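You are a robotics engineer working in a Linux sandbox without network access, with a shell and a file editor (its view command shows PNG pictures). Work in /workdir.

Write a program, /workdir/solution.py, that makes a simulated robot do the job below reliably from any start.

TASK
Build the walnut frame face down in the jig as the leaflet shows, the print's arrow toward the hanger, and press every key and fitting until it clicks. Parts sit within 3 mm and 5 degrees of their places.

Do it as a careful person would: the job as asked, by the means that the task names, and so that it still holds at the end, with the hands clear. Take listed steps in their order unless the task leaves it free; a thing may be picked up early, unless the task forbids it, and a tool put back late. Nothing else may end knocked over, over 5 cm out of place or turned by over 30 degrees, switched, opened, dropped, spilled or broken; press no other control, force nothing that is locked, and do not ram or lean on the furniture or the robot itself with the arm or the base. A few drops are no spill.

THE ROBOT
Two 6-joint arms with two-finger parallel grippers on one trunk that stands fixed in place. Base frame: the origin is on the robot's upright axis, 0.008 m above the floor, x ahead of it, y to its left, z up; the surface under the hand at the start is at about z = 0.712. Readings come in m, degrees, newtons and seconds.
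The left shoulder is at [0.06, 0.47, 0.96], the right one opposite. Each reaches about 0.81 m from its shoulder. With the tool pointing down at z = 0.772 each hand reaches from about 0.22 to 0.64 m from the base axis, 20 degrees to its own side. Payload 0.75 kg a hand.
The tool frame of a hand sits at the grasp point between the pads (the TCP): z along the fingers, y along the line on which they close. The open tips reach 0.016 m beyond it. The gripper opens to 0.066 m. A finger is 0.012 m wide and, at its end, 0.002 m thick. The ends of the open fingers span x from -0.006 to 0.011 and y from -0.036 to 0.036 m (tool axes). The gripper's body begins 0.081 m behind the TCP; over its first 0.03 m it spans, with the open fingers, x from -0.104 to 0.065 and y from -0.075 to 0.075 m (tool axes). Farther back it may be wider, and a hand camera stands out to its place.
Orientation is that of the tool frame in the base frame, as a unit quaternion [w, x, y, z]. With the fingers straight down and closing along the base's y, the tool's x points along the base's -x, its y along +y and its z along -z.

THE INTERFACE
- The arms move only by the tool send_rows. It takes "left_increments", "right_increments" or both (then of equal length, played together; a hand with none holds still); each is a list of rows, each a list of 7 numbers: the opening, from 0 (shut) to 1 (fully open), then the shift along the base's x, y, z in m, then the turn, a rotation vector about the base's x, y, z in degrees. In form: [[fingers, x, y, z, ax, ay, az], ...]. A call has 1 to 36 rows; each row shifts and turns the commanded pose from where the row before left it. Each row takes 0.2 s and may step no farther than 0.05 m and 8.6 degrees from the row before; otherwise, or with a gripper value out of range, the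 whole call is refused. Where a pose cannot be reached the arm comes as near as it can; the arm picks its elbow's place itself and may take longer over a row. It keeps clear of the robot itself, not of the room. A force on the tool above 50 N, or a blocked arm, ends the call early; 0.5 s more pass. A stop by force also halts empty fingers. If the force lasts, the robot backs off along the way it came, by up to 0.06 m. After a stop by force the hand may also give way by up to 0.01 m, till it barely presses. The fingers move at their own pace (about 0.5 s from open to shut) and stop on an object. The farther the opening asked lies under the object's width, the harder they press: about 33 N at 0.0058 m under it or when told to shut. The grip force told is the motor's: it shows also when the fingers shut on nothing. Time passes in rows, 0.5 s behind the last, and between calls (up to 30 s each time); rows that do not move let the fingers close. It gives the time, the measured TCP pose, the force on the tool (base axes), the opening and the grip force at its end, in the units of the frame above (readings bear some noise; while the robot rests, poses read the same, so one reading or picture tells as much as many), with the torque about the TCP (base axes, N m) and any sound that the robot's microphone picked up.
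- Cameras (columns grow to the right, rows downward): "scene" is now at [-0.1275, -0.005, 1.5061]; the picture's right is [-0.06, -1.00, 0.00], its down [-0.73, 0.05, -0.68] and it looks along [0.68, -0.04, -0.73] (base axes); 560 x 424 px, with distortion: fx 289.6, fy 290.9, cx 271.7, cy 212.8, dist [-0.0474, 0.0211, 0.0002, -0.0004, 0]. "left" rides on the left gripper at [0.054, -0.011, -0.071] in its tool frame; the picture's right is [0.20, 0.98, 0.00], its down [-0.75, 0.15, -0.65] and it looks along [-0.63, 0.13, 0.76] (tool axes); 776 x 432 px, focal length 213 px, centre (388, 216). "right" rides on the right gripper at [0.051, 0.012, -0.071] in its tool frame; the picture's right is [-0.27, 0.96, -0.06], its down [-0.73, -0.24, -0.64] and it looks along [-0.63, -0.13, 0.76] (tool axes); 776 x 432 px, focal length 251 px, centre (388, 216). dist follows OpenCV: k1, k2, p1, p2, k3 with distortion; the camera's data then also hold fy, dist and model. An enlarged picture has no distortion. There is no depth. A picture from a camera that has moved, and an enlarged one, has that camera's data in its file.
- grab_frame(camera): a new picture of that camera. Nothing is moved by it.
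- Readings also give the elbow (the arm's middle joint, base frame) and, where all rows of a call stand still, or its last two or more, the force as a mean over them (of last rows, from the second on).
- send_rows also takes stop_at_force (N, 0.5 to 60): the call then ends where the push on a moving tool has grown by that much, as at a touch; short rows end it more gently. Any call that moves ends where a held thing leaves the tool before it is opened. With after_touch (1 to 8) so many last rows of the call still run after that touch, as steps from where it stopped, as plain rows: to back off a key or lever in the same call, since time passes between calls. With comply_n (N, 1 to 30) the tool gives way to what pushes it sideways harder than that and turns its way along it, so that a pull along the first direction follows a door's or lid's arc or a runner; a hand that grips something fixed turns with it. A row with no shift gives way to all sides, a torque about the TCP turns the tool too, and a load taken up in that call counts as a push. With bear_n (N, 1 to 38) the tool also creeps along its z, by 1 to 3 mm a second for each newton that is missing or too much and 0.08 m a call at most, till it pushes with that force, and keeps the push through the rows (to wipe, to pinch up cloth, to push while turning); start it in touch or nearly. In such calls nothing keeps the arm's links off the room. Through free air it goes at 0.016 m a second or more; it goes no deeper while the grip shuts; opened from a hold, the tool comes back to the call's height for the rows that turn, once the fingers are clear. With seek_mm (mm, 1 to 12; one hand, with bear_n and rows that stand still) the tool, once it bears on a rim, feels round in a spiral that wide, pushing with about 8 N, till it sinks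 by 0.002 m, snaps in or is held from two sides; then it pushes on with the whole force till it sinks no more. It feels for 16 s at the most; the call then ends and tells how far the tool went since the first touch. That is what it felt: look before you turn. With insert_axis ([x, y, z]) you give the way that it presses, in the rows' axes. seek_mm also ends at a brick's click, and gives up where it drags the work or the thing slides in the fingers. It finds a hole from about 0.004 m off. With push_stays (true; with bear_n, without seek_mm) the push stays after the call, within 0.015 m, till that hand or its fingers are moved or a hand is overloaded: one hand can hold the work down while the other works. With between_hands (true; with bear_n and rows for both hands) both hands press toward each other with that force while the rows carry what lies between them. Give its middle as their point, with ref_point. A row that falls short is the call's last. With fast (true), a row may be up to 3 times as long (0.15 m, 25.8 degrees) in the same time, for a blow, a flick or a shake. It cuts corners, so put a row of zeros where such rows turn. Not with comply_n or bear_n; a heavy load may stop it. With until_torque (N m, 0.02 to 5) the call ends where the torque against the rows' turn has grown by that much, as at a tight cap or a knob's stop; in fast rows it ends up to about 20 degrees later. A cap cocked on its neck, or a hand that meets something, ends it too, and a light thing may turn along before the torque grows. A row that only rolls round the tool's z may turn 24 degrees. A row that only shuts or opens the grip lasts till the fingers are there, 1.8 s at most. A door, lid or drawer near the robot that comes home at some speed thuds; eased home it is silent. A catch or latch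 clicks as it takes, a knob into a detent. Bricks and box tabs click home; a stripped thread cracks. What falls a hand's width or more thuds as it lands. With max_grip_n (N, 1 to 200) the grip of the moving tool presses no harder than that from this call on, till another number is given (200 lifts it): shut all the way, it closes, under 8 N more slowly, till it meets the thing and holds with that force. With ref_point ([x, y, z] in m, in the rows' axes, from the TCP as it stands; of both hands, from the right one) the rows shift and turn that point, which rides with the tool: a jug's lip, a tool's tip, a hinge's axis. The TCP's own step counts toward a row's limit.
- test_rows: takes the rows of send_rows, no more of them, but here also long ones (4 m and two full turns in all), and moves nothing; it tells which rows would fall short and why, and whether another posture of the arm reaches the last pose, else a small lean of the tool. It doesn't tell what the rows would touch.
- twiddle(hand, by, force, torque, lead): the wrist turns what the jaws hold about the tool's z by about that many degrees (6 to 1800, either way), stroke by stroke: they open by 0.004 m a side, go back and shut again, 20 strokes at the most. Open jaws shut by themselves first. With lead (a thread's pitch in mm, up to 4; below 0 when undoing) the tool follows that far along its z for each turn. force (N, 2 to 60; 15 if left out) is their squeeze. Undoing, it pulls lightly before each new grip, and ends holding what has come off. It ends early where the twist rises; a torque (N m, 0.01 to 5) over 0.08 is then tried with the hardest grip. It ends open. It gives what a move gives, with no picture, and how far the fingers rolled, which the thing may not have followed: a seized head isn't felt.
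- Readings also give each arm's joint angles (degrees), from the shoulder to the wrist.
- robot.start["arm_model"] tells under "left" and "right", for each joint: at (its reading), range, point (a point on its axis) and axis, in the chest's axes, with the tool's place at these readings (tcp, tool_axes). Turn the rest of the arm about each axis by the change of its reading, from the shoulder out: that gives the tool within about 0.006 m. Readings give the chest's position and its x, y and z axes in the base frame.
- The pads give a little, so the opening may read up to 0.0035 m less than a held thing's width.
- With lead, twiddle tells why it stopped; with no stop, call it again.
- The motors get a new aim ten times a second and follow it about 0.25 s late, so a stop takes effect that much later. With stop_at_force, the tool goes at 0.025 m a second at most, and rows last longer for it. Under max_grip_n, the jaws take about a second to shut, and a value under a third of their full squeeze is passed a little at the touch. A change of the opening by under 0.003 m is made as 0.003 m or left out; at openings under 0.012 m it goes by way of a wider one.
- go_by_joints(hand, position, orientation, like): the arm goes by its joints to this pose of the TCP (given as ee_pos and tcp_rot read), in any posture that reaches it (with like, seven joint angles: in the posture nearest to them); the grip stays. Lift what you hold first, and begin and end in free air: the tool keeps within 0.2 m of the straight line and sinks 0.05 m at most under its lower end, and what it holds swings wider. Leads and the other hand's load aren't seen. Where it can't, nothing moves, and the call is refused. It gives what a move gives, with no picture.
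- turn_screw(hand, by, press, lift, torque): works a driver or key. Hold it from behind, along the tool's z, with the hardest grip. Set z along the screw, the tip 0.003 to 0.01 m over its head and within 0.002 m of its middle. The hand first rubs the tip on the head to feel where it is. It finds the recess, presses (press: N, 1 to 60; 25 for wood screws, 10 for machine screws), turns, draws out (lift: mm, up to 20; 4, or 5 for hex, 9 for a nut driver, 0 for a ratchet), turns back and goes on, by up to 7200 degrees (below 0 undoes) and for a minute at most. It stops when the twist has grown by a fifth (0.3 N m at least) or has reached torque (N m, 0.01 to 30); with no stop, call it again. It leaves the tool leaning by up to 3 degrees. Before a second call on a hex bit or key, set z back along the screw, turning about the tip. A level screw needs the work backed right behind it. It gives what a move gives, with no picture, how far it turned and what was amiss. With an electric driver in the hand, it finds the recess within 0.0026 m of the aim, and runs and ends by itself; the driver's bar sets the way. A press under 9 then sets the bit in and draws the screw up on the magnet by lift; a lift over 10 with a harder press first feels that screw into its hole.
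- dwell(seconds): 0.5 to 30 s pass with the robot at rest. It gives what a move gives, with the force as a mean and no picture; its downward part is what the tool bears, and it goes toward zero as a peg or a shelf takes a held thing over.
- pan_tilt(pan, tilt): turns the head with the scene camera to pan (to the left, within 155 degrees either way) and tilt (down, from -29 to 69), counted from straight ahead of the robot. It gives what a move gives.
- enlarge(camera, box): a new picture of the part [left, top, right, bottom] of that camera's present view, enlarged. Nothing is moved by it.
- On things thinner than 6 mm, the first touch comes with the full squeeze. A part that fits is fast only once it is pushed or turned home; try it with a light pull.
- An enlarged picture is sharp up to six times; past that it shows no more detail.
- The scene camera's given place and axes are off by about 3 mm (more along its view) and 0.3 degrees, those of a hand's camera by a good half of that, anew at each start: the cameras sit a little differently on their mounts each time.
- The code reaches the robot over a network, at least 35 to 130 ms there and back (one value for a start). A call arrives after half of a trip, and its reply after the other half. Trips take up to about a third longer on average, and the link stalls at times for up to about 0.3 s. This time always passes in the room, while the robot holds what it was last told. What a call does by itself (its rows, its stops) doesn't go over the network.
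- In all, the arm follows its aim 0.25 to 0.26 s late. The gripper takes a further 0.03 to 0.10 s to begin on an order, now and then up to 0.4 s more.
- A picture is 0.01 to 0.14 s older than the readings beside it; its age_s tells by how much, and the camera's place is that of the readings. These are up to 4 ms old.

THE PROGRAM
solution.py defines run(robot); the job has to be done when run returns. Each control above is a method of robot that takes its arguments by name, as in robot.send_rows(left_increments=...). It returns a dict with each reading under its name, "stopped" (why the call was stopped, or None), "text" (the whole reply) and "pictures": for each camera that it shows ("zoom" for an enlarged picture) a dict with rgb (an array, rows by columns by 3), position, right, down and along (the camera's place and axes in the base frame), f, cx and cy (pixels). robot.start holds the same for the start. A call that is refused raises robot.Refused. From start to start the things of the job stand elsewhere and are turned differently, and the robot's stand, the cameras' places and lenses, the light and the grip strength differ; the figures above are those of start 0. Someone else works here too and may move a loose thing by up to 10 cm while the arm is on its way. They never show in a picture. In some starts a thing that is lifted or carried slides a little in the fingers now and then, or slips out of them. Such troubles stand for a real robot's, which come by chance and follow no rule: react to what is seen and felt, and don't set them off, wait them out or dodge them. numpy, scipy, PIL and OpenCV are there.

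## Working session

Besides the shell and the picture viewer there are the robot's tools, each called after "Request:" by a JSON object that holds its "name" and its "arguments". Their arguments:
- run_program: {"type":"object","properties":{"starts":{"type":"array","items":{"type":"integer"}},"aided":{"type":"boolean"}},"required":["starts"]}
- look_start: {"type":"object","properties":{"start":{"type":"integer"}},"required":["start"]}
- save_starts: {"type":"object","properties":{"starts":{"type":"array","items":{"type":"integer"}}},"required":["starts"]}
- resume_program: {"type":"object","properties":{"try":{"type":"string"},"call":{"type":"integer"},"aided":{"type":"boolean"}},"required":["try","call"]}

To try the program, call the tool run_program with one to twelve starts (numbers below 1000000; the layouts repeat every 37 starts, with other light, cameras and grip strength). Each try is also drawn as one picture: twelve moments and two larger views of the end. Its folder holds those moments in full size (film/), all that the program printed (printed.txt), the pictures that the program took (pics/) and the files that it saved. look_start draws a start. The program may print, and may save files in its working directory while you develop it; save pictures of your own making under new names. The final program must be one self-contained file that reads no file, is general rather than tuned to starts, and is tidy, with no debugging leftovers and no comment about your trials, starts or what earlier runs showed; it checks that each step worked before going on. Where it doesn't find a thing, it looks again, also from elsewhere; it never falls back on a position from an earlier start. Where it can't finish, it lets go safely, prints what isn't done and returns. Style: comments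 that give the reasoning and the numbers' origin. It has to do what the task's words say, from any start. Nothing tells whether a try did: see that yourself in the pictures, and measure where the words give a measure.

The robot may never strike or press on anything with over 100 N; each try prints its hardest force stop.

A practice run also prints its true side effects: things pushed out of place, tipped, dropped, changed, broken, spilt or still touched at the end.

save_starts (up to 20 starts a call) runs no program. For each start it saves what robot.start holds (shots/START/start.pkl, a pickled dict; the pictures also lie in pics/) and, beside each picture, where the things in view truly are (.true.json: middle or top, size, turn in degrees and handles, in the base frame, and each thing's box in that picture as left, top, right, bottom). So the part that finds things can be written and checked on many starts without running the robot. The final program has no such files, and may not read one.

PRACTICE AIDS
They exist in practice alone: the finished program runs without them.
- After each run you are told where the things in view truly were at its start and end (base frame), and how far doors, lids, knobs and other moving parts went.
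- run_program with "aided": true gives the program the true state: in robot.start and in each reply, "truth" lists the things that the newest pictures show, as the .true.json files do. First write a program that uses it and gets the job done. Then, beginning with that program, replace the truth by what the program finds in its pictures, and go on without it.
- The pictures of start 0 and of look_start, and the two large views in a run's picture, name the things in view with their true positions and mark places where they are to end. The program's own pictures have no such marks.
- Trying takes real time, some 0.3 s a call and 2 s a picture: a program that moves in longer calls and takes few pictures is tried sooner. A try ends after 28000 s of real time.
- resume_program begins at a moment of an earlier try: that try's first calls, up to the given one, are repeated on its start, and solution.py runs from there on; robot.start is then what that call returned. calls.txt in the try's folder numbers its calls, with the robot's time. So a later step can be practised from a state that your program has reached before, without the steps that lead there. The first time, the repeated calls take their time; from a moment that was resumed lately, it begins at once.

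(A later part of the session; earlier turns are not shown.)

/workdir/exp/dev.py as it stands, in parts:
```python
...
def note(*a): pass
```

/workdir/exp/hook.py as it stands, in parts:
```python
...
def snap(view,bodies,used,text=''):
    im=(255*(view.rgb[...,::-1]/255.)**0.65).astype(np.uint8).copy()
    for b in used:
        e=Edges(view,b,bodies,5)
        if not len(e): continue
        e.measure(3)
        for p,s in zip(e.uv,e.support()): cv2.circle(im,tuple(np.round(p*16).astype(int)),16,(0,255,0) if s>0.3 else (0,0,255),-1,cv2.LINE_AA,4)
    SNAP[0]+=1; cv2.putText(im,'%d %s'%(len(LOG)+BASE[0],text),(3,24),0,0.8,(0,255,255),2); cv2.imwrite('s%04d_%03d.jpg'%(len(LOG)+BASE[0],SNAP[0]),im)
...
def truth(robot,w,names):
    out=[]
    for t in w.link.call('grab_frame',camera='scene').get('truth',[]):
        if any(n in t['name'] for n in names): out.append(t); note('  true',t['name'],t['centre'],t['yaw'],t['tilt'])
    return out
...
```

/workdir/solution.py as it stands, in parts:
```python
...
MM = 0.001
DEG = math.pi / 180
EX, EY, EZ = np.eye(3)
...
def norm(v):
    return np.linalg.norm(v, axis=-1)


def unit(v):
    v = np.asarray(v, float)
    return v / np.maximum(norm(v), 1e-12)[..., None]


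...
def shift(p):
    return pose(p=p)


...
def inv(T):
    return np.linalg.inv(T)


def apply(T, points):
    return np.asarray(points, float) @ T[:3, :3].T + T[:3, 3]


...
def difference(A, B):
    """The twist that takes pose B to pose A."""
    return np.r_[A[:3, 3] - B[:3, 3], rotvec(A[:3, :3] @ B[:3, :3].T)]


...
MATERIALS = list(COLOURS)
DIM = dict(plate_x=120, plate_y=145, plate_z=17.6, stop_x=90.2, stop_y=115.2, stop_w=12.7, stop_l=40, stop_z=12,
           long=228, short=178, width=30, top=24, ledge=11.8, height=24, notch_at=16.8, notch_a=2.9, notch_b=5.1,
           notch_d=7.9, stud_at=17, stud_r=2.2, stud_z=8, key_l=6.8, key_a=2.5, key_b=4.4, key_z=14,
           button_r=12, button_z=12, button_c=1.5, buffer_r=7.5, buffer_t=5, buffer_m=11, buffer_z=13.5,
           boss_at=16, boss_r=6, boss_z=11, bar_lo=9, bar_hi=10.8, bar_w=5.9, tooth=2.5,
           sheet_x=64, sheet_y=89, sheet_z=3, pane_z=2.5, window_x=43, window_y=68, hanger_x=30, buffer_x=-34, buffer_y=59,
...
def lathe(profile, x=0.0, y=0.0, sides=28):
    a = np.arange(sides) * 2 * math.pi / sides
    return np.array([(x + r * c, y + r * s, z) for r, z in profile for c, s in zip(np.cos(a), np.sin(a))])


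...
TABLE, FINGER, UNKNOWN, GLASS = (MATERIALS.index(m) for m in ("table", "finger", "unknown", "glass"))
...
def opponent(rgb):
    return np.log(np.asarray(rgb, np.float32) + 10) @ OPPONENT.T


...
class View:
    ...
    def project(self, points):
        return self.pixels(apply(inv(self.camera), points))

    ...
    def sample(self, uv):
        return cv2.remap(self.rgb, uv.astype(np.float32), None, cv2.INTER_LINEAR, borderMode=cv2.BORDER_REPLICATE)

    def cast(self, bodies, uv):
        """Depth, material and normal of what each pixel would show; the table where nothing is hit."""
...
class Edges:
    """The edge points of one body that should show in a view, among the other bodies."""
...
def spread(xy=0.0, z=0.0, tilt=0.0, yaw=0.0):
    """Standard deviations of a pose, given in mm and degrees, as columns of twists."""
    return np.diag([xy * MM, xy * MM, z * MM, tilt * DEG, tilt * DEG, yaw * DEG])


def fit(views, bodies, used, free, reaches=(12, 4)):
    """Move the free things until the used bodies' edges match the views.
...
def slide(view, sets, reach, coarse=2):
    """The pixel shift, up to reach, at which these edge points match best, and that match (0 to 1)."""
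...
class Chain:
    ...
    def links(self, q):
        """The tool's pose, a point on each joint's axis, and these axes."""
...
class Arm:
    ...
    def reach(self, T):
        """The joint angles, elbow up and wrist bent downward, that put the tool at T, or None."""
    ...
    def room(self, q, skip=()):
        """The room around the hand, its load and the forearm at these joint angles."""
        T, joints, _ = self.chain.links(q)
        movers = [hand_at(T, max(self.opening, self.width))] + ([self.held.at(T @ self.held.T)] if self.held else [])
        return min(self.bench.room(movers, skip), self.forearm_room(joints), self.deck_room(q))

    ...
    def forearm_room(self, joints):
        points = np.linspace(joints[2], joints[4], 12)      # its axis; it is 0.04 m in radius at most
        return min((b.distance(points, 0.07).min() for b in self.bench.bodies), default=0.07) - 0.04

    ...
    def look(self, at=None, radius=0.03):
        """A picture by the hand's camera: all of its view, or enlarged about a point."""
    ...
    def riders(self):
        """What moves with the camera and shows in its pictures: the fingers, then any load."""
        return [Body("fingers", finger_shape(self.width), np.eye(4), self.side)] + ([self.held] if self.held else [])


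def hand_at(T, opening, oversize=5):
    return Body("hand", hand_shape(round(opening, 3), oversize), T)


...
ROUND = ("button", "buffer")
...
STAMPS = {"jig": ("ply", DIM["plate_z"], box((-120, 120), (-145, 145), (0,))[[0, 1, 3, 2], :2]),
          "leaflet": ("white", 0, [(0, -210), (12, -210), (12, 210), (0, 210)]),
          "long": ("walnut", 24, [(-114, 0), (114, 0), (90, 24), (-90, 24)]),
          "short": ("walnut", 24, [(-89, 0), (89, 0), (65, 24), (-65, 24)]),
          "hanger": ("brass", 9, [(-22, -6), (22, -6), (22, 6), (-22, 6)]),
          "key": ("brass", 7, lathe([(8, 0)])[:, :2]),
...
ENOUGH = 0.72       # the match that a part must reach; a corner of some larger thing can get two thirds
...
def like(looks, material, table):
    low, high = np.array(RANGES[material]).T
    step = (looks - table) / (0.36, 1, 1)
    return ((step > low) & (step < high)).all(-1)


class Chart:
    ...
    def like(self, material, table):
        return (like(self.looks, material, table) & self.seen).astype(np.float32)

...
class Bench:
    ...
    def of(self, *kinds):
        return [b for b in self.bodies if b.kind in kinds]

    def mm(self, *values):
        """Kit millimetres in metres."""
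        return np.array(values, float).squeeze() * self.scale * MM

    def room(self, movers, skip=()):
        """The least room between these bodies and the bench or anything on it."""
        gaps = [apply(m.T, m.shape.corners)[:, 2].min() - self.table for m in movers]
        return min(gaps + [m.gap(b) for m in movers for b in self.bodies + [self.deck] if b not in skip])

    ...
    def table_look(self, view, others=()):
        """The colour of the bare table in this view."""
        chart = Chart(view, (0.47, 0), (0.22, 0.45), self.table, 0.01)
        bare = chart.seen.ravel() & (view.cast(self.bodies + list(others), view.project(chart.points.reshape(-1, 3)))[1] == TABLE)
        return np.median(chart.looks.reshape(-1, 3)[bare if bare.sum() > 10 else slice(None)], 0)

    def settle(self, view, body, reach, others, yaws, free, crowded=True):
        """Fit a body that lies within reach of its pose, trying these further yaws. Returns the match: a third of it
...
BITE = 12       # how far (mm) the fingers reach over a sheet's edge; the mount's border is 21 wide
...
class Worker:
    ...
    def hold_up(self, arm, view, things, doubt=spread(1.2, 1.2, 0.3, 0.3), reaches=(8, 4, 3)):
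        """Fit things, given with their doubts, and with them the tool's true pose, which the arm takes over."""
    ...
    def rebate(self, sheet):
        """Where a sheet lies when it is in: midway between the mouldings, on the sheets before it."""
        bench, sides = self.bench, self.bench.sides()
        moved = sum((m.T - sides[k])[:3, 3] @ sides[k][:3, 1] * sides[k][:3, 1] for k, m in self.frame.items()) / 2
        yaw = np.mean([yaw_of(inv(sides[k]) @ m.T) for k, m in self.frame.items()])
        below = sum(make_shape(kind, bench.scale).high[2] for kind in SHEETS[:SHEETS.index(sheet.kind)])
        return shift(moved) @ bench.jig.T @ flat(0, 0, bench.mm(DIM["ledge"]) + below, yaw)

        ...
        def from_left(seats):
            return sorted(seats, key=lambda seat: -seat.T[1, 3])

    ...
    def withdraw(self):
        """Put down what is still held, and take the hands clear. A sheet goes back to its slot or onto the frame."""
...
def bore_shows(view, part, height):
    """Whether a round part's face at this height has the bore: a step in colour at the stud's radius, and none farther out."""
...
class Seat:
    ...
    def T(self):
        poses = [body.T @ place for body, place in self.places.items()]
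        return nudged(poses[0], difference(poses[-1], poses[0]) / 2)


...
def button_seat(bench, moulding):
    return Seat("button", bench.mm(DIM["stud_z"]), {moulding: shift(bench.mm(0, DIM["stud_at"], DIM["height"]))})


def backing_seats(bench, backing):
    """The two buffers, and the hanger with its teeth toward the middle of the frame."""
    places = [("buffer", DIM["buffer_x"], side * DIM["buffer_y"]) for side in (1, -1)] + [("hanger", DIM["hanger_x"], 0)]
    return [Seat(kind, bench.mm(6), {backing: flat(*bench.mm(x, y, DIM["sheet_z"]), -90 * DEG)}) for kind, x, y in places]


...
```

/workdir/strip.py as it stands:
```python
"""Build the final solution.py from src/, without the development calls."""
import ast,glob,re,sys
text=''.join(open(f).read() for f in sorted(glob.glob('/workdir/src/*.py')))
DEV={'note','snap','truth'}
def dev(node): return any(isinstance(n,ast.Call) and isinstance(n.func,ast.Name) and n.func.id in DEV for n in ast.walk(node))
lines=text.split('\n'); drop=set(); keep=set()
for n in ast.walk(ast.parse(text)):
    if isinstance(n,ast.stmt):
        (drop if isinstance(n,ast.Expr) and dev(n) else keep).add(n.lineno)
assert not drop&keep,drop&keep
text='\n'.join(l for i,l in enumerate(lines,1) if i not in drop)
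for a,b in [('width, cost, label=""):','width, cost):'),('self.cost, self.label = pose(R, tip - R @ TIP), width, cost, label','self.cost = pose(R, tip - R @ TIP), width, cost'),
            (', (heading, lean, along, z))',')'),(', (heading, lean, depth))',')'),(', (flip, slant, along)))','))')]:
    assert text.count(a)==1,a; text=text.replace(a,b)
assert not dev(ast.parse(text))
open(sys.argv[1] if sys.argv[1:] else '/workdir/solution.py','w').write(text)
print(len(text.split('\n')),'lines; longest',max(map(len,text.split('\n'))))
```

```bash
cd /workdir && cp -r src /tmp/src_before_tidy && python3 strip.py /tmp/before.py && cat > exp/wrap.py <<'EOF'
"""Wrap long code lines in src at a good place inside brackets (keeps the AST)."""
import ast,glob,io,tokenize
LIMIT=124
for f in sorted(glob.glob('/workdir/src/*.py')):
    text=open(f).read(); ref=ast.dump(ast.parse(text)); stuck=set()
    while True:
        lines=text.split('\n'); stack=[]; cands={}
        toks=list(tokenize.generate_tokens(io.StringIO(text).readline)); inf=0
        for p,t in zip([None]+toks,toks):
            if t.type==tokenize.FSTRING_END: inf-=1
            if stack and not inf and p.end[0]==t.start[0] and t.type not in (tokenize.NL,tokenize.COMMENT,tokenize.FSTRING_END):
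                kind=0 if t.string=='for' else 0.6 if t.string in('if','and','or','else') else 0.8 if p.string==',' and t.string not in ')]}' and not stack[-1][1] else 1.6 if t.string in '+@&' else None
                if kind is not None: cands.setdefault(t.start[0],[]).append((len(stack)+kind,t.start[1],stack[-1][0]))
            if t.type==tokenize.FSTRING_START: inf+=1
            if t.type==tokenize.OP and t.string in '([{': stack.append([t.end[1],False])
            elif t.type==tokenize.OP and t.string in ')]}': stack.pop()
            elif stack and t.string=='for': stack[-1][1]=True
            elif stack and t.string=='in': stack[-1][1]=False
        for i,l in enumerate(lines,1):
            if len(l)>LIMIT and l not in stuck and 'note(' not in l and 'snap(' not in l and 'truth(' not in l:
                ok=[(c+abs(col-0.62*len(l))/90,col,ind) for c,col,ind in cands.get(i,[]) if col<=LIMIT and ind+len(l)-col<=LIMIT and col>ind+12]
                if not ok or min(ok)[0]>3.0: stuck.add(l); print(f[13:15],l); continue
                _,col,ind=min(ok); lines[i-1]=l[:col].rstrip()+'\n'+' '*ind+l[col:]; text='\n'.join(lines); break
        else: break
    assert ast.dump(ast.parse(text))==ref
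    open(f,'w').write(text)
EOF
python3 exp/wrap.py; diff -r /tmp/src_before_tidy src | grep '^>' | cut -c3-
```

```text
2399 lines; longest 147
20     return [(lathe([(r, 0)] + [(r - c + c * math.cos(a), z - c + c * math.sin(a)) for a in np.radians([0, 45, 90])]), "black")]
20         "buffer": lambda: ([(lathe([(D["buffer_r"], 0), (D["buffer_r"], D["buffer_m"]), (D["buffer_t"], D["buffer_z"])]), "white")], 1.5),
50         """Go by a clear way to T, or as near as is in reach. The fingers take up the new opening once they have risen clear."""
50         """Come down on T through free air; returns what is still missed. More than 15 N is no friction, but a thing in the way."""
60             tries.append((fit([view], self.bodies, [leaflet], [([leaflet], spread(15, 0, 0, 2))], (24, 10, 4))[leaflet][0], leaflet.T))
75         if q[4] < 25 * DEG and abs(q[3]) > 80 * DEG:        # bent slightly upward, the wrist would flip over as the hand rises
80         if part.kind in ROUND and abs(facing) > 0.4 and bore_shows(view, part, part.shape.high[2] * (facing > 0)) == (facing > 0):
80             tries.append((slide(view, [Edges(view, part, bodies, 6)], pixels * MM, max(1, round(pixels * 0.7 * MM)))[1], part.T))
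80                 tries.append((fit(views, self.bench.bodies + arm.riders(), [part], [([part], free)], (6, 4, 3))[part][0], part.T))
80         if not 0.4 * MM < width < 9 * MM:       # a sheet is 3 mm thick, but a leaning pinch stays wider while the slot holds it
80         """Get the sheet into the hand that will lay it, from wherever an earlier try has left it; returns the stance to lay it."""
80         arm, sloping, frame = how.arm, inv(self.rebate(sheet)) @ how.place, {tuple(self.frame.values()): spread(0.7, 0, 0, 0.3)}
80         arm, lip = self.sheet_way[-1].arm, self.rebate(sheet) @ shift((-self.bench.mm(DIM["sheet_x"]) - MM, 0, self.rim(sheet)))
80     """Whether a round part's face at this height has the bore: a step in colour at the stud's radius, and none farther out."""
80         steps = np.median(norm(np.diff(cv2.blur(opponent(view.sample(view.project(apply(part.T, rings)))), (3, 1)), axis=0)), 1)
            return box((D["tip_a"] + k * (D["root_a"] - D["tip_a"]) - grow,
                        D["tip_b"] + k * (D["root_b"] - D["tip_b"]) + grow),
        self.offset = best - (r - 3) + np.clip((after - before) / np.maximum(4 * peak - 2 * before - 2 * after, 1e-6),
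                                               -.5, .5)
        return q is not None and (q > self.chain.low
                                  + margin).all() and (q < self.chain.high - margin).all() and q[4] > 12 * DEG
            if self.is_clear([up[-1], down[-1]], 0.02) and all(self.is_clear(p, min(0.006, self.room(p[0]) - MM))
                                                               for p in (up, down)):
            score = cv2.filter2D(likeness, -1, inside / inside.sum() - 0.6 * band / band.sum(),
                                 borderType=cv2.BORDER_CONSTANT)
        return sum(5 * math.exp(-norm(difference(T, P)[3:]) / (25 * DEG))
                   for P in self.snags if math.dist(T[:3, 3], P[:3, 3]) < 0.035)
        bare = chart.seen.ravel() & (view.cast(self.bodies + list(others),
                                               view.project(chart.points.reshape(-1, 3)))[1] == TABLE)
            moves = [slide(view, [Edges(view, body, bodies if crowded or others else [body])],
                           reach * pixels, max(1, round(pixels * 0.7 * MM)))]
            tries += [(score, shift(view.on_plane(view.project(middle) + move, middle[2]) - middle) @ body.T)
                      for move, score in moves]
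            share, count = fit([view], bodies, [body], [([body], free)],
                               (max(5, pixels * 3 * MM), max(3, pixels * 1.2 * MM), 3))[body]
        points, material = apply(body.T, body.shape.centre
                                 + 0.75 * (body.shape.probes - body.shape.centre)), STAMPS[body.kind][0]
        alike = like(opponent(view.sample(uv[None]))[0], material,
                     self.table_look(view, others)) & (known != MATERIALS.index(material))
        middle, half = (view.T[:2, 3], (0.35, 0.35)) if view.hand else (apply(self.jig.T, (0.05, 0.04, 0))[:2],
                                                                        (0.36, 0.56))
            spots = [shift(rise * EZ) @ T for T in spots
                     for rise in [self.floor(*T[:2, 3]) - T[2, 3]] if abs(rise) < 6 * MM]
            sure = score > ENOUGH and (kind != "long"
                                       or match > 0.79)      # a short moulding fills 78 % of a long one's outline
        jigs = [self.make("jig", T)
                for T in stamp("jig", (0.5, 0), (0.3, 0.4), range(-30, 31, 3), (0.88, 0.94, 1, 1.06, 1.12))]
        return [self.jig.T @ turn(EZ * k * 90 * DEG) @ flat(self.mm(DIM["long" if k % 2 else "short"] / 2), 0, 0, 90 * DEG)
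                for k in range(4)]
LEEWAY = np.r_[np.radians([3, 1, 1, 4, 4, 4]), [12 * MM] * 3, [0.5 * DEG] * 3,
               [0.7 * MM] * 2, [0.5 * MM] * 3, [0.25 * DEG] * 3]
        T = arm.within_reach(pose(tool_axes(math.atan2(out[1], out[0]) / DEG, lean, roll, sway),
                                  middle - short * out + height * EZ))
MOULDING = ((0,), 10, (0, 25, -25, 45, -45, 60, -60), [(h, *span) for h in (0, 180)
                                                       for span in ((30, 15, 6.5, 0), (24, 12, 17, 2))])
    return [Grasp(tool_axes(heading, lean), bench.mm(along, y, z), bench.mm(width),
                  cost + ((lean + 4) / 25) ** 2 + (along / 35) ** 2, (heading, lean, along, z))
        grasps.append(Grasp(np.c_[cross(y, z), y, z], tip, bench.mm(DIM["sheet_z"]),
                            (slant / 25) ** 2, (flip, slant, along)))
        if q is None or abs(q[5]) > 170 * DEG or arm.reach(shift(4 * MM * unit(self.T[:3, 3] - arm.shoulder))
                                                           @ self.T) is None:
    turns = [turn(EZ * yaw * DEG) @ resting(part.shape, face) for face in faces
             for yaw in (yaws if face == UPRIGHT else range(45, 360, 90))]
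        clear = lifted.gap(bench.jig) > 7 * MM and all(there.gap(b) > 0.012
                                                       for b in bench.bodies if b not in (part, bench.jig))
    takes = stances(arms, grasps, part,
                    [(0, part.T)] + [(0, part.T @ flipped(part.shape))] * (tipped and part.kind == "key"), skews)
        fit([view], self.bench.bodies, self.bench.of("jig", "rack", "long", "short"),
            [([view], spread(15, 15, 0.3, 0.3))], (25, 10, 3))
        found = fit(views, bodies, sum((group for group, _ in groups), [self.bench.jig]),
                    [(views, doubt)] + groups, reaches)
        match = self.bench.settle(view, part, 8 * MM, arm.riders(), (0, 20, -20)
                                  if part.kind == "key" else (0,), spread(4, 0, 0, 8))
        for arm, azimuth, lean, roll in itertools.product(() if found else self.arms,
                                                          range(0, 61, 12), (10, 35), (-135, -90, 90, 135)):
            fit([view], bench.bodies + arm.riders(), bench.of("jig", "rack"),
                [([view], spread(3, 3, 0.5, 0.5))], (15, 6, 3))
            share, count = [fit([view], bodies, [part], [([part], IN_HAND)], (max(8, pixels * 2 * MM), 4, 3))[part]
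                            for _ in range(2)][1]
        for x, z, tilt in itertools.product((-8, -4, 0, 4, 8), range(-12, 10, 3),
                                            range(-30, 31, 10)) if best[0] < 0.75 else ():
            for (goals, extra), aside in itertools.product(((places, 3), (free_spots(bench, part), 40)),
                                                           bench.mm(-50, 50, 0)):
            self.hold_up(arm, view, {part: spread(2.5, 0, 0, 1.2),
                                     **{m: spread(0.7, 0, 0, 0.3) for m in self.frame.values()}})
        seen = match > (0.76 if part.kind == "key"
                        else 0.45) and norm(there[:2, 3]) < 3 * MM     # a socket has a key's outline
        arm, place = self.fetch(part, [(angle, seat.T @ started @ turn(rot(EZ * way * DEG) @ EX * angle * DEG))
                                       for angle, way in slants])
        for arm, lean, aside, roll in itertools.product(self.arms, (12, 22, 30, 37, 43, 48, 52),
                                                        (0, 15, -15, 30, -30), (0, 20, -20)):
            if self.bench.room([hand_at(shift(3 * MM * EZ) @ T, 0)],
                               [part]) > MM and arm.forearm_room(arm.chain.links(q)[1]) > 5 * MM:
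        self.hold_up(arm, arm.look(),
                     {(bench.rack, *(s for s in bench.of(*SHEETS) if s not in self.mounted)): spread(2, 0.5, 0, 0.5)})
        takes = {key: [s for s in options if s.arm.reach(shift(1.5 * LIFT[-1]) @ s.T) is not None]
                 for key, options in takes.items()}
            return {key: [s for s in options if s.T[1, 0] * s.arm.sign > 0]
                    for key, options in stances(arms, grasps, sheet, [(0, place)]).items()}
                first = best_pair({k: s for k, s in takes.items() if k[0] is self.right},
                                  stances([self.right], tops, sheet, meeting))
        for seat in from_left(button_seat(bench, m)
                              for m in self.frame.values()) + backing_seats(bench, *bench.of("backing")):
            spots = [(cost + drop, shift(drop * MM * EZ) @ T)
                     for cost, T in free_spots(self.bench, part) for drop in (0, 3, 6)]
```

```bash
cd /workdir && ./rep <<'EOF'
@@@ 10
import contextlib
===
"""Build the walnut picture frame face down in its jig, in the order of the leaflet.

The mouldings go into the jig, a key into each mitre, then the pane, the mount, the print and the backing into
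the rebate, and last the buttons, the buffers and the hanger onto their studs. The print's arrow and the hanger
both end at the far side. Every key and fitting is pressed until the microphone has heard its click.

The arms' readings are off by millimetres and degrees, and the fits leave less than that. So the program keeps a
model of every thing on the bench and fits its edges to the pictures: first to find the parts and to calibrate
both arms on the jig, then before each grasp and each insertion. Every step is checked by sight, touch or sound.
One that fails is tried again after a new look; if that does not help, the hands put down what they hold and withdraw.
"""

import contextlib
@@@ 20
    return [(lathe([(r, 0)] + [(r - c + c * math.cos(a), z - c + c * math.sin(a)) for a in np.radians([0, 45, 90])]), "black")]
===
    edge = [(r - c + c * math.cos(a), z - c + c * math.sin(a)) for a in np.radians([0, 45, 90])]
    return [(lathe([(r, 0)] + edge), "black")]


def buffer_pieces():
    """A short cylinder with a bevelled top."""
    D = DIM
    return [(lathe([(D["buffer_r"], 0), (D["buffer_r"], D["buffer_m"]), (D["buffer_t"], D["buffer_z"])]), "white")]
@@@ 20
([(lathe([(D["buffer_r"], 0), (D["buffer_r"], D["buffer_m"]), (D["buffer_t"], D["buffer_z"])]), "white")], 1.5),
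===
(buffer_pieces(), 1.5),
@@@ 30
        self.offset = best - (r - 3) + np.clip((after - before) / np.maximum(4 * peak - 2 * before - 2 * after, 1e-6),
                                               -.5, .5)
===
        vertex = (after - before) / np.maximum(4 * peak - 2 * before - 2 * after, 1e-6)
        self.offset = best - (r - 3) + np.clip(vertex, -0.5, 0.5)
@@@ 30
        self.border = border[keep]
===
@@@ 50
        return q is not None and (q > self.chain.low
                                  + margin).all() and (q < self.chain.high - margin).all() and q[4] > 12 * DEG
===
        low, high = self.chain.low + margin, self.chain.high - margin
        return q is not None and (q > low).all() and (q < high).all() and q[4] > 12 * DEG
@@@ 50
"""Go by a clear way to T, or as near as is in reach. The fingers take up the new opening once they have risen clear."""
===
"""Go by a clear way to T, or as near as is in reach. The opening changes once the fingers have risen clear."""
@@@ 50
"""Come down on T through free air; returns what is still missed. More than 15 N is no friction, but a thing in the way."""
===
"""Come down on T through free air; returns what is still missed.
        More than 15 N is no friction, but a thing in the way."""
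@@@ 60
            tries.append((fit([view], self.bodies, [leaflet], [([leaflet], spread(15, 0, 0, 2))], (24, 10, 4))[leaflet][0], leaflet.T))
===
            share = fit([view], self.bodies, [leaflet], [([leaflet], spread(15, 0, 0, 2))], (24, 10, 4))[leaflet][0]
            tries.append((share, leaflet.T))
@@@ 60
        bare = chart.seen.ravel() & (view.cast(self.bodies + list(others),
                                               view.project(chart.points.reshape(-1, 3)))[1] == TABLE)
===
        material = view.cast(self.bodies + list(others), view.project(chart.points.reshape(-1, 3)))[1]
        bare = chart.seen.ravel() & (material == TABLE)
@@@ 60
        points, material = apply(body.T, body.shape.centre
                                 + 0.75 * (body.shape.probes - body.shape.centre)), STAMPS[body.kind][0]
        uv = view.project(points)
===
        points = apply(body.T, body.shape.centre + 0.75 * (body.shape.probes - body.shape.centre))
        uv, material = view.project(points), STAMPS[body.kind][0]
@@@ 60
        alike = like(opponent(view.sample(uv[None]))[0], material,
                     self.table_look(view, others)) & (known != MATERIALS.index(material))
===
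        alike = like(opponent(view.sample(uv[None]))[0], material, self.table_look(view, others))
        alike &= known != MATERIALS.index(material)
@@@ 60
        middle, half = (view.T[:2, 3], (0.35, 0.35)) if view.hand else (apply(self.jig.T, (0.05, 0.04, 0))[:2],
                                                                        (0.36, 0.56))
===
        middle = view.T[:2, 3] if view.hand else apply(self.jig.T, (0.05, 0.04, 0))[:2]
        half = (0.35, 0.35) if view.hand else (0.36, 0.56)
@@@ 60
            sure = score > ENOUGH and (kind != "long"
                                       or match > 0.79)      # a short moulding fills 78 % of a long one's outline
===
            # A short moulding fills 78 % of a long one's outline.
            sure = score > ENOUGH and (kind != "long" or match > 0.79)
@@@ 75
MOULDING = ((0,), 10, (0, 25, -25, 45, -45, 60, -60), [(h, *span) for h in (0, 180)
                                                       for span in ((30, 15, 6.5, 0), (24, 12, 17, 2))])
===
MOULDING = ((0,), 10, (0, 25, -25, 45, -45, 60, -60),
            [(h, *span) for h in (0, 180) for span in ((30, 15, 6.5, 0), (24, 12, 17, 2))])
@@@ 75
        if q is None or abs(q[5]) > 170 * DEG or arm.reach(shift(4 * MM * unit(self.T[:3, 3] - arm.shoulder))
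                                                           @ self.T) is None:
===
        farther = shift(4 * MM * unit(self.T[:3, 3] - arm.shoulder)) @ self.T
        if q is None or abs(q[5]) > 170 * DEG or arm.reach(farther) is None:
@@@ 75
        if q[4] < 25 * DEG and abs(q[3]) > 80 * DEG:        # bent slightly upward, the wrist would flip over as the hand rises
===
        if q[4] < 25 * DEG and abs(q[3]) > 80 * DEG:        # bent upward, the wrist would flip over as the hand rises
@@@ 75
bench.mm(DIM["sheet_z"]),
                            (slant / 25) ** 2,
===
bench.mm(DIM["sheet_z"]), (slant / 25) ** 2,
@@@ 75
is on the upper side


BITE
===
is on the upper side
BITE
@@@ 80
        if part.kind in ROUND and abs(facing) > 0.4 and bore_shows(view, part, part.shape.high[2] * (facing > 0)) == (facing > 0):
===
        top = facing > 0
        if part.kind in ROUND and abs(facing) > 0.4 and bore_shows(view, part, part.shape.high[2] * top) == top:
@@@ 80
        match = self.bench.settle(view, part, 8 * MM, arm.riders(), (0, 20, -20)
                                  if part.kind == "key" else (0,), spread(4, 0, 0, 8))
===
        yaws = (0, 20, -20) if part.kind == "key" else (0,)
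        match = self.bench.settle(view, part, 8 * MM, arm.riders(), yaws, spread(4, 0, 0, 8))
@@@ 80
        for x, z, tilt in itertools.product((-8, -4, 0, 4, 8), range(-12, 10, 3),
                                            range(-30, 31, 10)) if best[0] < 0.75 else ():
===
        slips = itertools.product((-8, -4, 0, 4, 8), range(-12, 10, 3), range(-30, 31, 10))
        for x, z, tilt in slips if best[0] < 0.75 else ():
@@@ 80
            tries.append((slide(view, [Edges(view, part, bodies, 6)], pixels * MM, max(1, round(pixels * 0.7 * MM)))[1], part.T))
===
            score = slide(view, [Edges(view, part, bodies, 6)], pixels * MM, max(1, round(pixels * 0.7 * MM)))[1]
            tries.append((score, part.T))
@@@ 80
                tries.append((fit(views, self.bench.bodies + arm.riders(), [part], [([part], free)], (6, 4, 3))[part][0], part.T))
===
                share = fit(views, self.bench.bodies + arm.riders(), [part], [([part], free)], (6, 4, 3))[part][0]
                tries.append((share, part.T))
@@@ 80
        seen = match > (0.76 if part.kind == "key"
                        else 0.45) and norm(there[:2, 3]) < 3 * MM     # a socket has a key's outline
===
        needed = 0.76 if part.kind == "key" else 0.45       # an empty socket has a key's outline too
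        seen = match > needed and norm(there[:2, 3]) < 3 * MM
@@@ 80
            if self.bench.room([hand_at(shift(3 * MM * EZ) @ T, 0)],
                               [part]) > MM and arm.forearm_room(arm.chain.links(q)[1]) > 5 * MM:
===
            hand = hand_at(shift(3 * MM * EZ) @ T, 0)
            if self.bench.room([hand], [part]) > MM and arm.forearm_room(arm.chain.links(q)[1]) > 5 * MM:
@@@ 80
        if not 0.4 * MM < width < 9 * MM:       # a sheet is 3 mm thick, but a leaning pinch stays wider while the slot holds it
===
        # A sheet is 3 mm thick, but a leaning pinch stays wider while the slot holds it.
        if not 0.4 * MM < width < 9 * MM:
@@@ 80
"""Get the sheet into the hand that will lay it, from wherever an earlier try has left it; returns the stance to lay it."""
===
"""Get the sheet into the hand that will lay it, from the rack or the other hand; returns the stance to lay it."""
@@@ 80
        arm, sloping, frame = how.arm, inv(self.rebate(sheet)) @ how.place, {tuple(self.frame.values()): spread(0.7, 0, 0, 0.3)}
===
        arm, sloping = how.arm, inv(self.rebate(sheet)) @ how.place
@@@ 80
        self.hold_up(arm, arm.look(), frame)
===
        self.hold_up(arm, arm.look(), {tuple(self.frame.values()): spread(0.7, 0, 0, 0.3)})
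@@@ 80
        arm, lip = self.sheet_way[-1].arm, self.rebate(sheet) @
===
        arm = self.sheet_way[-1].arm
        lip = self.rebate(sheet) @
@@@ 80
"""Whether a round part's face at this height has the bore: a step in colour at the stud's radius, and none farther out."""
===
"""Whether the face at this height has the bore: a step in colour at the stud's radius, and none farther out."""
@@@ 80
        steps = np.median(norm(np.diff(cv2.blur(opponent(view.sample(view.project(apply(part.T, rings)))), (3, 1)), axis=0)), 1)
===
        looks = cv2.blur(opponent(view.sample(view.project(apply(part.T, rings)))), (3, 1))
        steps = np.median(norm(np.diff(looks, axis=0)), 1)
@@@ 80
        for seat in from_left(button_seat(bench, m)
                              for m in self.frame.values()) + backing_seats(bench, *bench.of("backing")):
===
        studs = from_left(button_seat(bench, m) for m in self.frame.values())
        for seat in studs + backing_seats(bench, *bench.of("backing")):
@@@ 80
        before = sheet.T
===
@@@ 80
note("  watch", match, tw(difference(sheet.T, before)));
===
note("  watch", match);
@@@ 80
        if sheet in self.mounted:       # an earlier try has left it on the frame, and bedding it does the rest
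===
        if sheet in self.mounted:       # it already lies on the frame, and bedding it does the rest
@@@ 80
# The way out of a slot, leaning back a little, since a rising hand lags toward the robot.
...
2 * DEG, 0.7 * DEG])
===
@@@ 80
class Worker:
===
# The way out of a slot, leaning back a little, since a rising hand lags toward the robot.
LIFT = np.array([(2.5, 0, 4), (3, 0, 12), (4, 0, 26)]) * MM
# How a part may have moved between the fingers: along the tool's x and z, and about its y.
IN_HAND = np.diag([1.5 * MM, 0.3 * MM, 1.5 * MM, 1 * DEG, 2 * DEG, 0.7 * DEG])


class Worker:
@@@ /workdir/strip.py
assert not dev(ast.parse(text))
===
text=re.sub(r'\n+\n(# -{20,}\n# )',r'\n\n\n\1',text); text=re.sub(r'\n{4,}','\n\n\n',text)
assert not dev(ast.parse(text))
EOF
python3 strip.py && python3 exp/unused.py solution.py; grep -n "frame\b" solution.py | sed -n '/lay_sheet/,$p' | head -3; cat dry.sh; python3 - <<'EOF'
import ast,builtins,symtable
t=open('/workdir/solution.py').read()
top=symtable.symtable(t,'s','exec'); known={s.get_name() for s in top.get_symbols() if s.is_assigned() or s.is_imported() or s.is_namespace()}|set(dir(builtins))
def walk(s):
    for x in s.get_symbols():
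        if x.is_global() and x.is_referenced() and x.get_name() not in known: print('undefined',s.get_name(),x.get_name())
    for c in s.get_children(): walk(c)
walk(top)
EOF
```

```text
2465 lines; longest 124
attr coarse 564
[]
36
#!/bin/bash
cd /workdir; L=${@:-$(seq 0 21) 23 24 25 26}; for k in $L; do echo $k; done | OMP_NUM_THREADS=1 xargs -P 2 -I{} sh -c 'python3 exp/f32.py {} > /tmp/dry{}.txt 2>&1'; for k in $L; do head -6 /tmp/dry$k.txt; done | cut -c1-200 | head -90
```

```bash
cd /workdir; cp solution.py /workdir/exp/final_041.py; sed -n 1,30p solution.py; grep -n "truth\|open(\|pickle" solution.py
```

```text
"""Build the walnut picture frame face down in its jig, in the order of the leaflet.

The mouldings go into the jig, a key into each mitre, then the pane, the mount, the print and the backing into
the rebate, and last the buttons, the buffers and the hanger onto their studs. The print's arrow and the hanger
both end at the far side. Every key and fitting is pressed until the microphone has heard its click.

The arms' readings are off by millimetres and degrees, and the fits leave less than that. So the program keeps a
model of every thing on the bench and fits its edges to the pictures: first to find the parts and to calibrate
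both arms on the jig, then before each grasp and each insertion. Every step is checked by sight, touch or sound.
One that fails is tried again after a new look; if that does not help, the hands put down what they hold and withdraw.
"""

import contextlib
import copy
import functools
import itertools
import math
import re

import cv2
import numpy as np
from scipy.optimize import least_squares
from scipy.spatial import ConvexHull

MM = 0.001
DEG = math.pi / 180
EX, EY, EZ = np.eye(3)


# ---------------------------------------------------------------------------------------------
```

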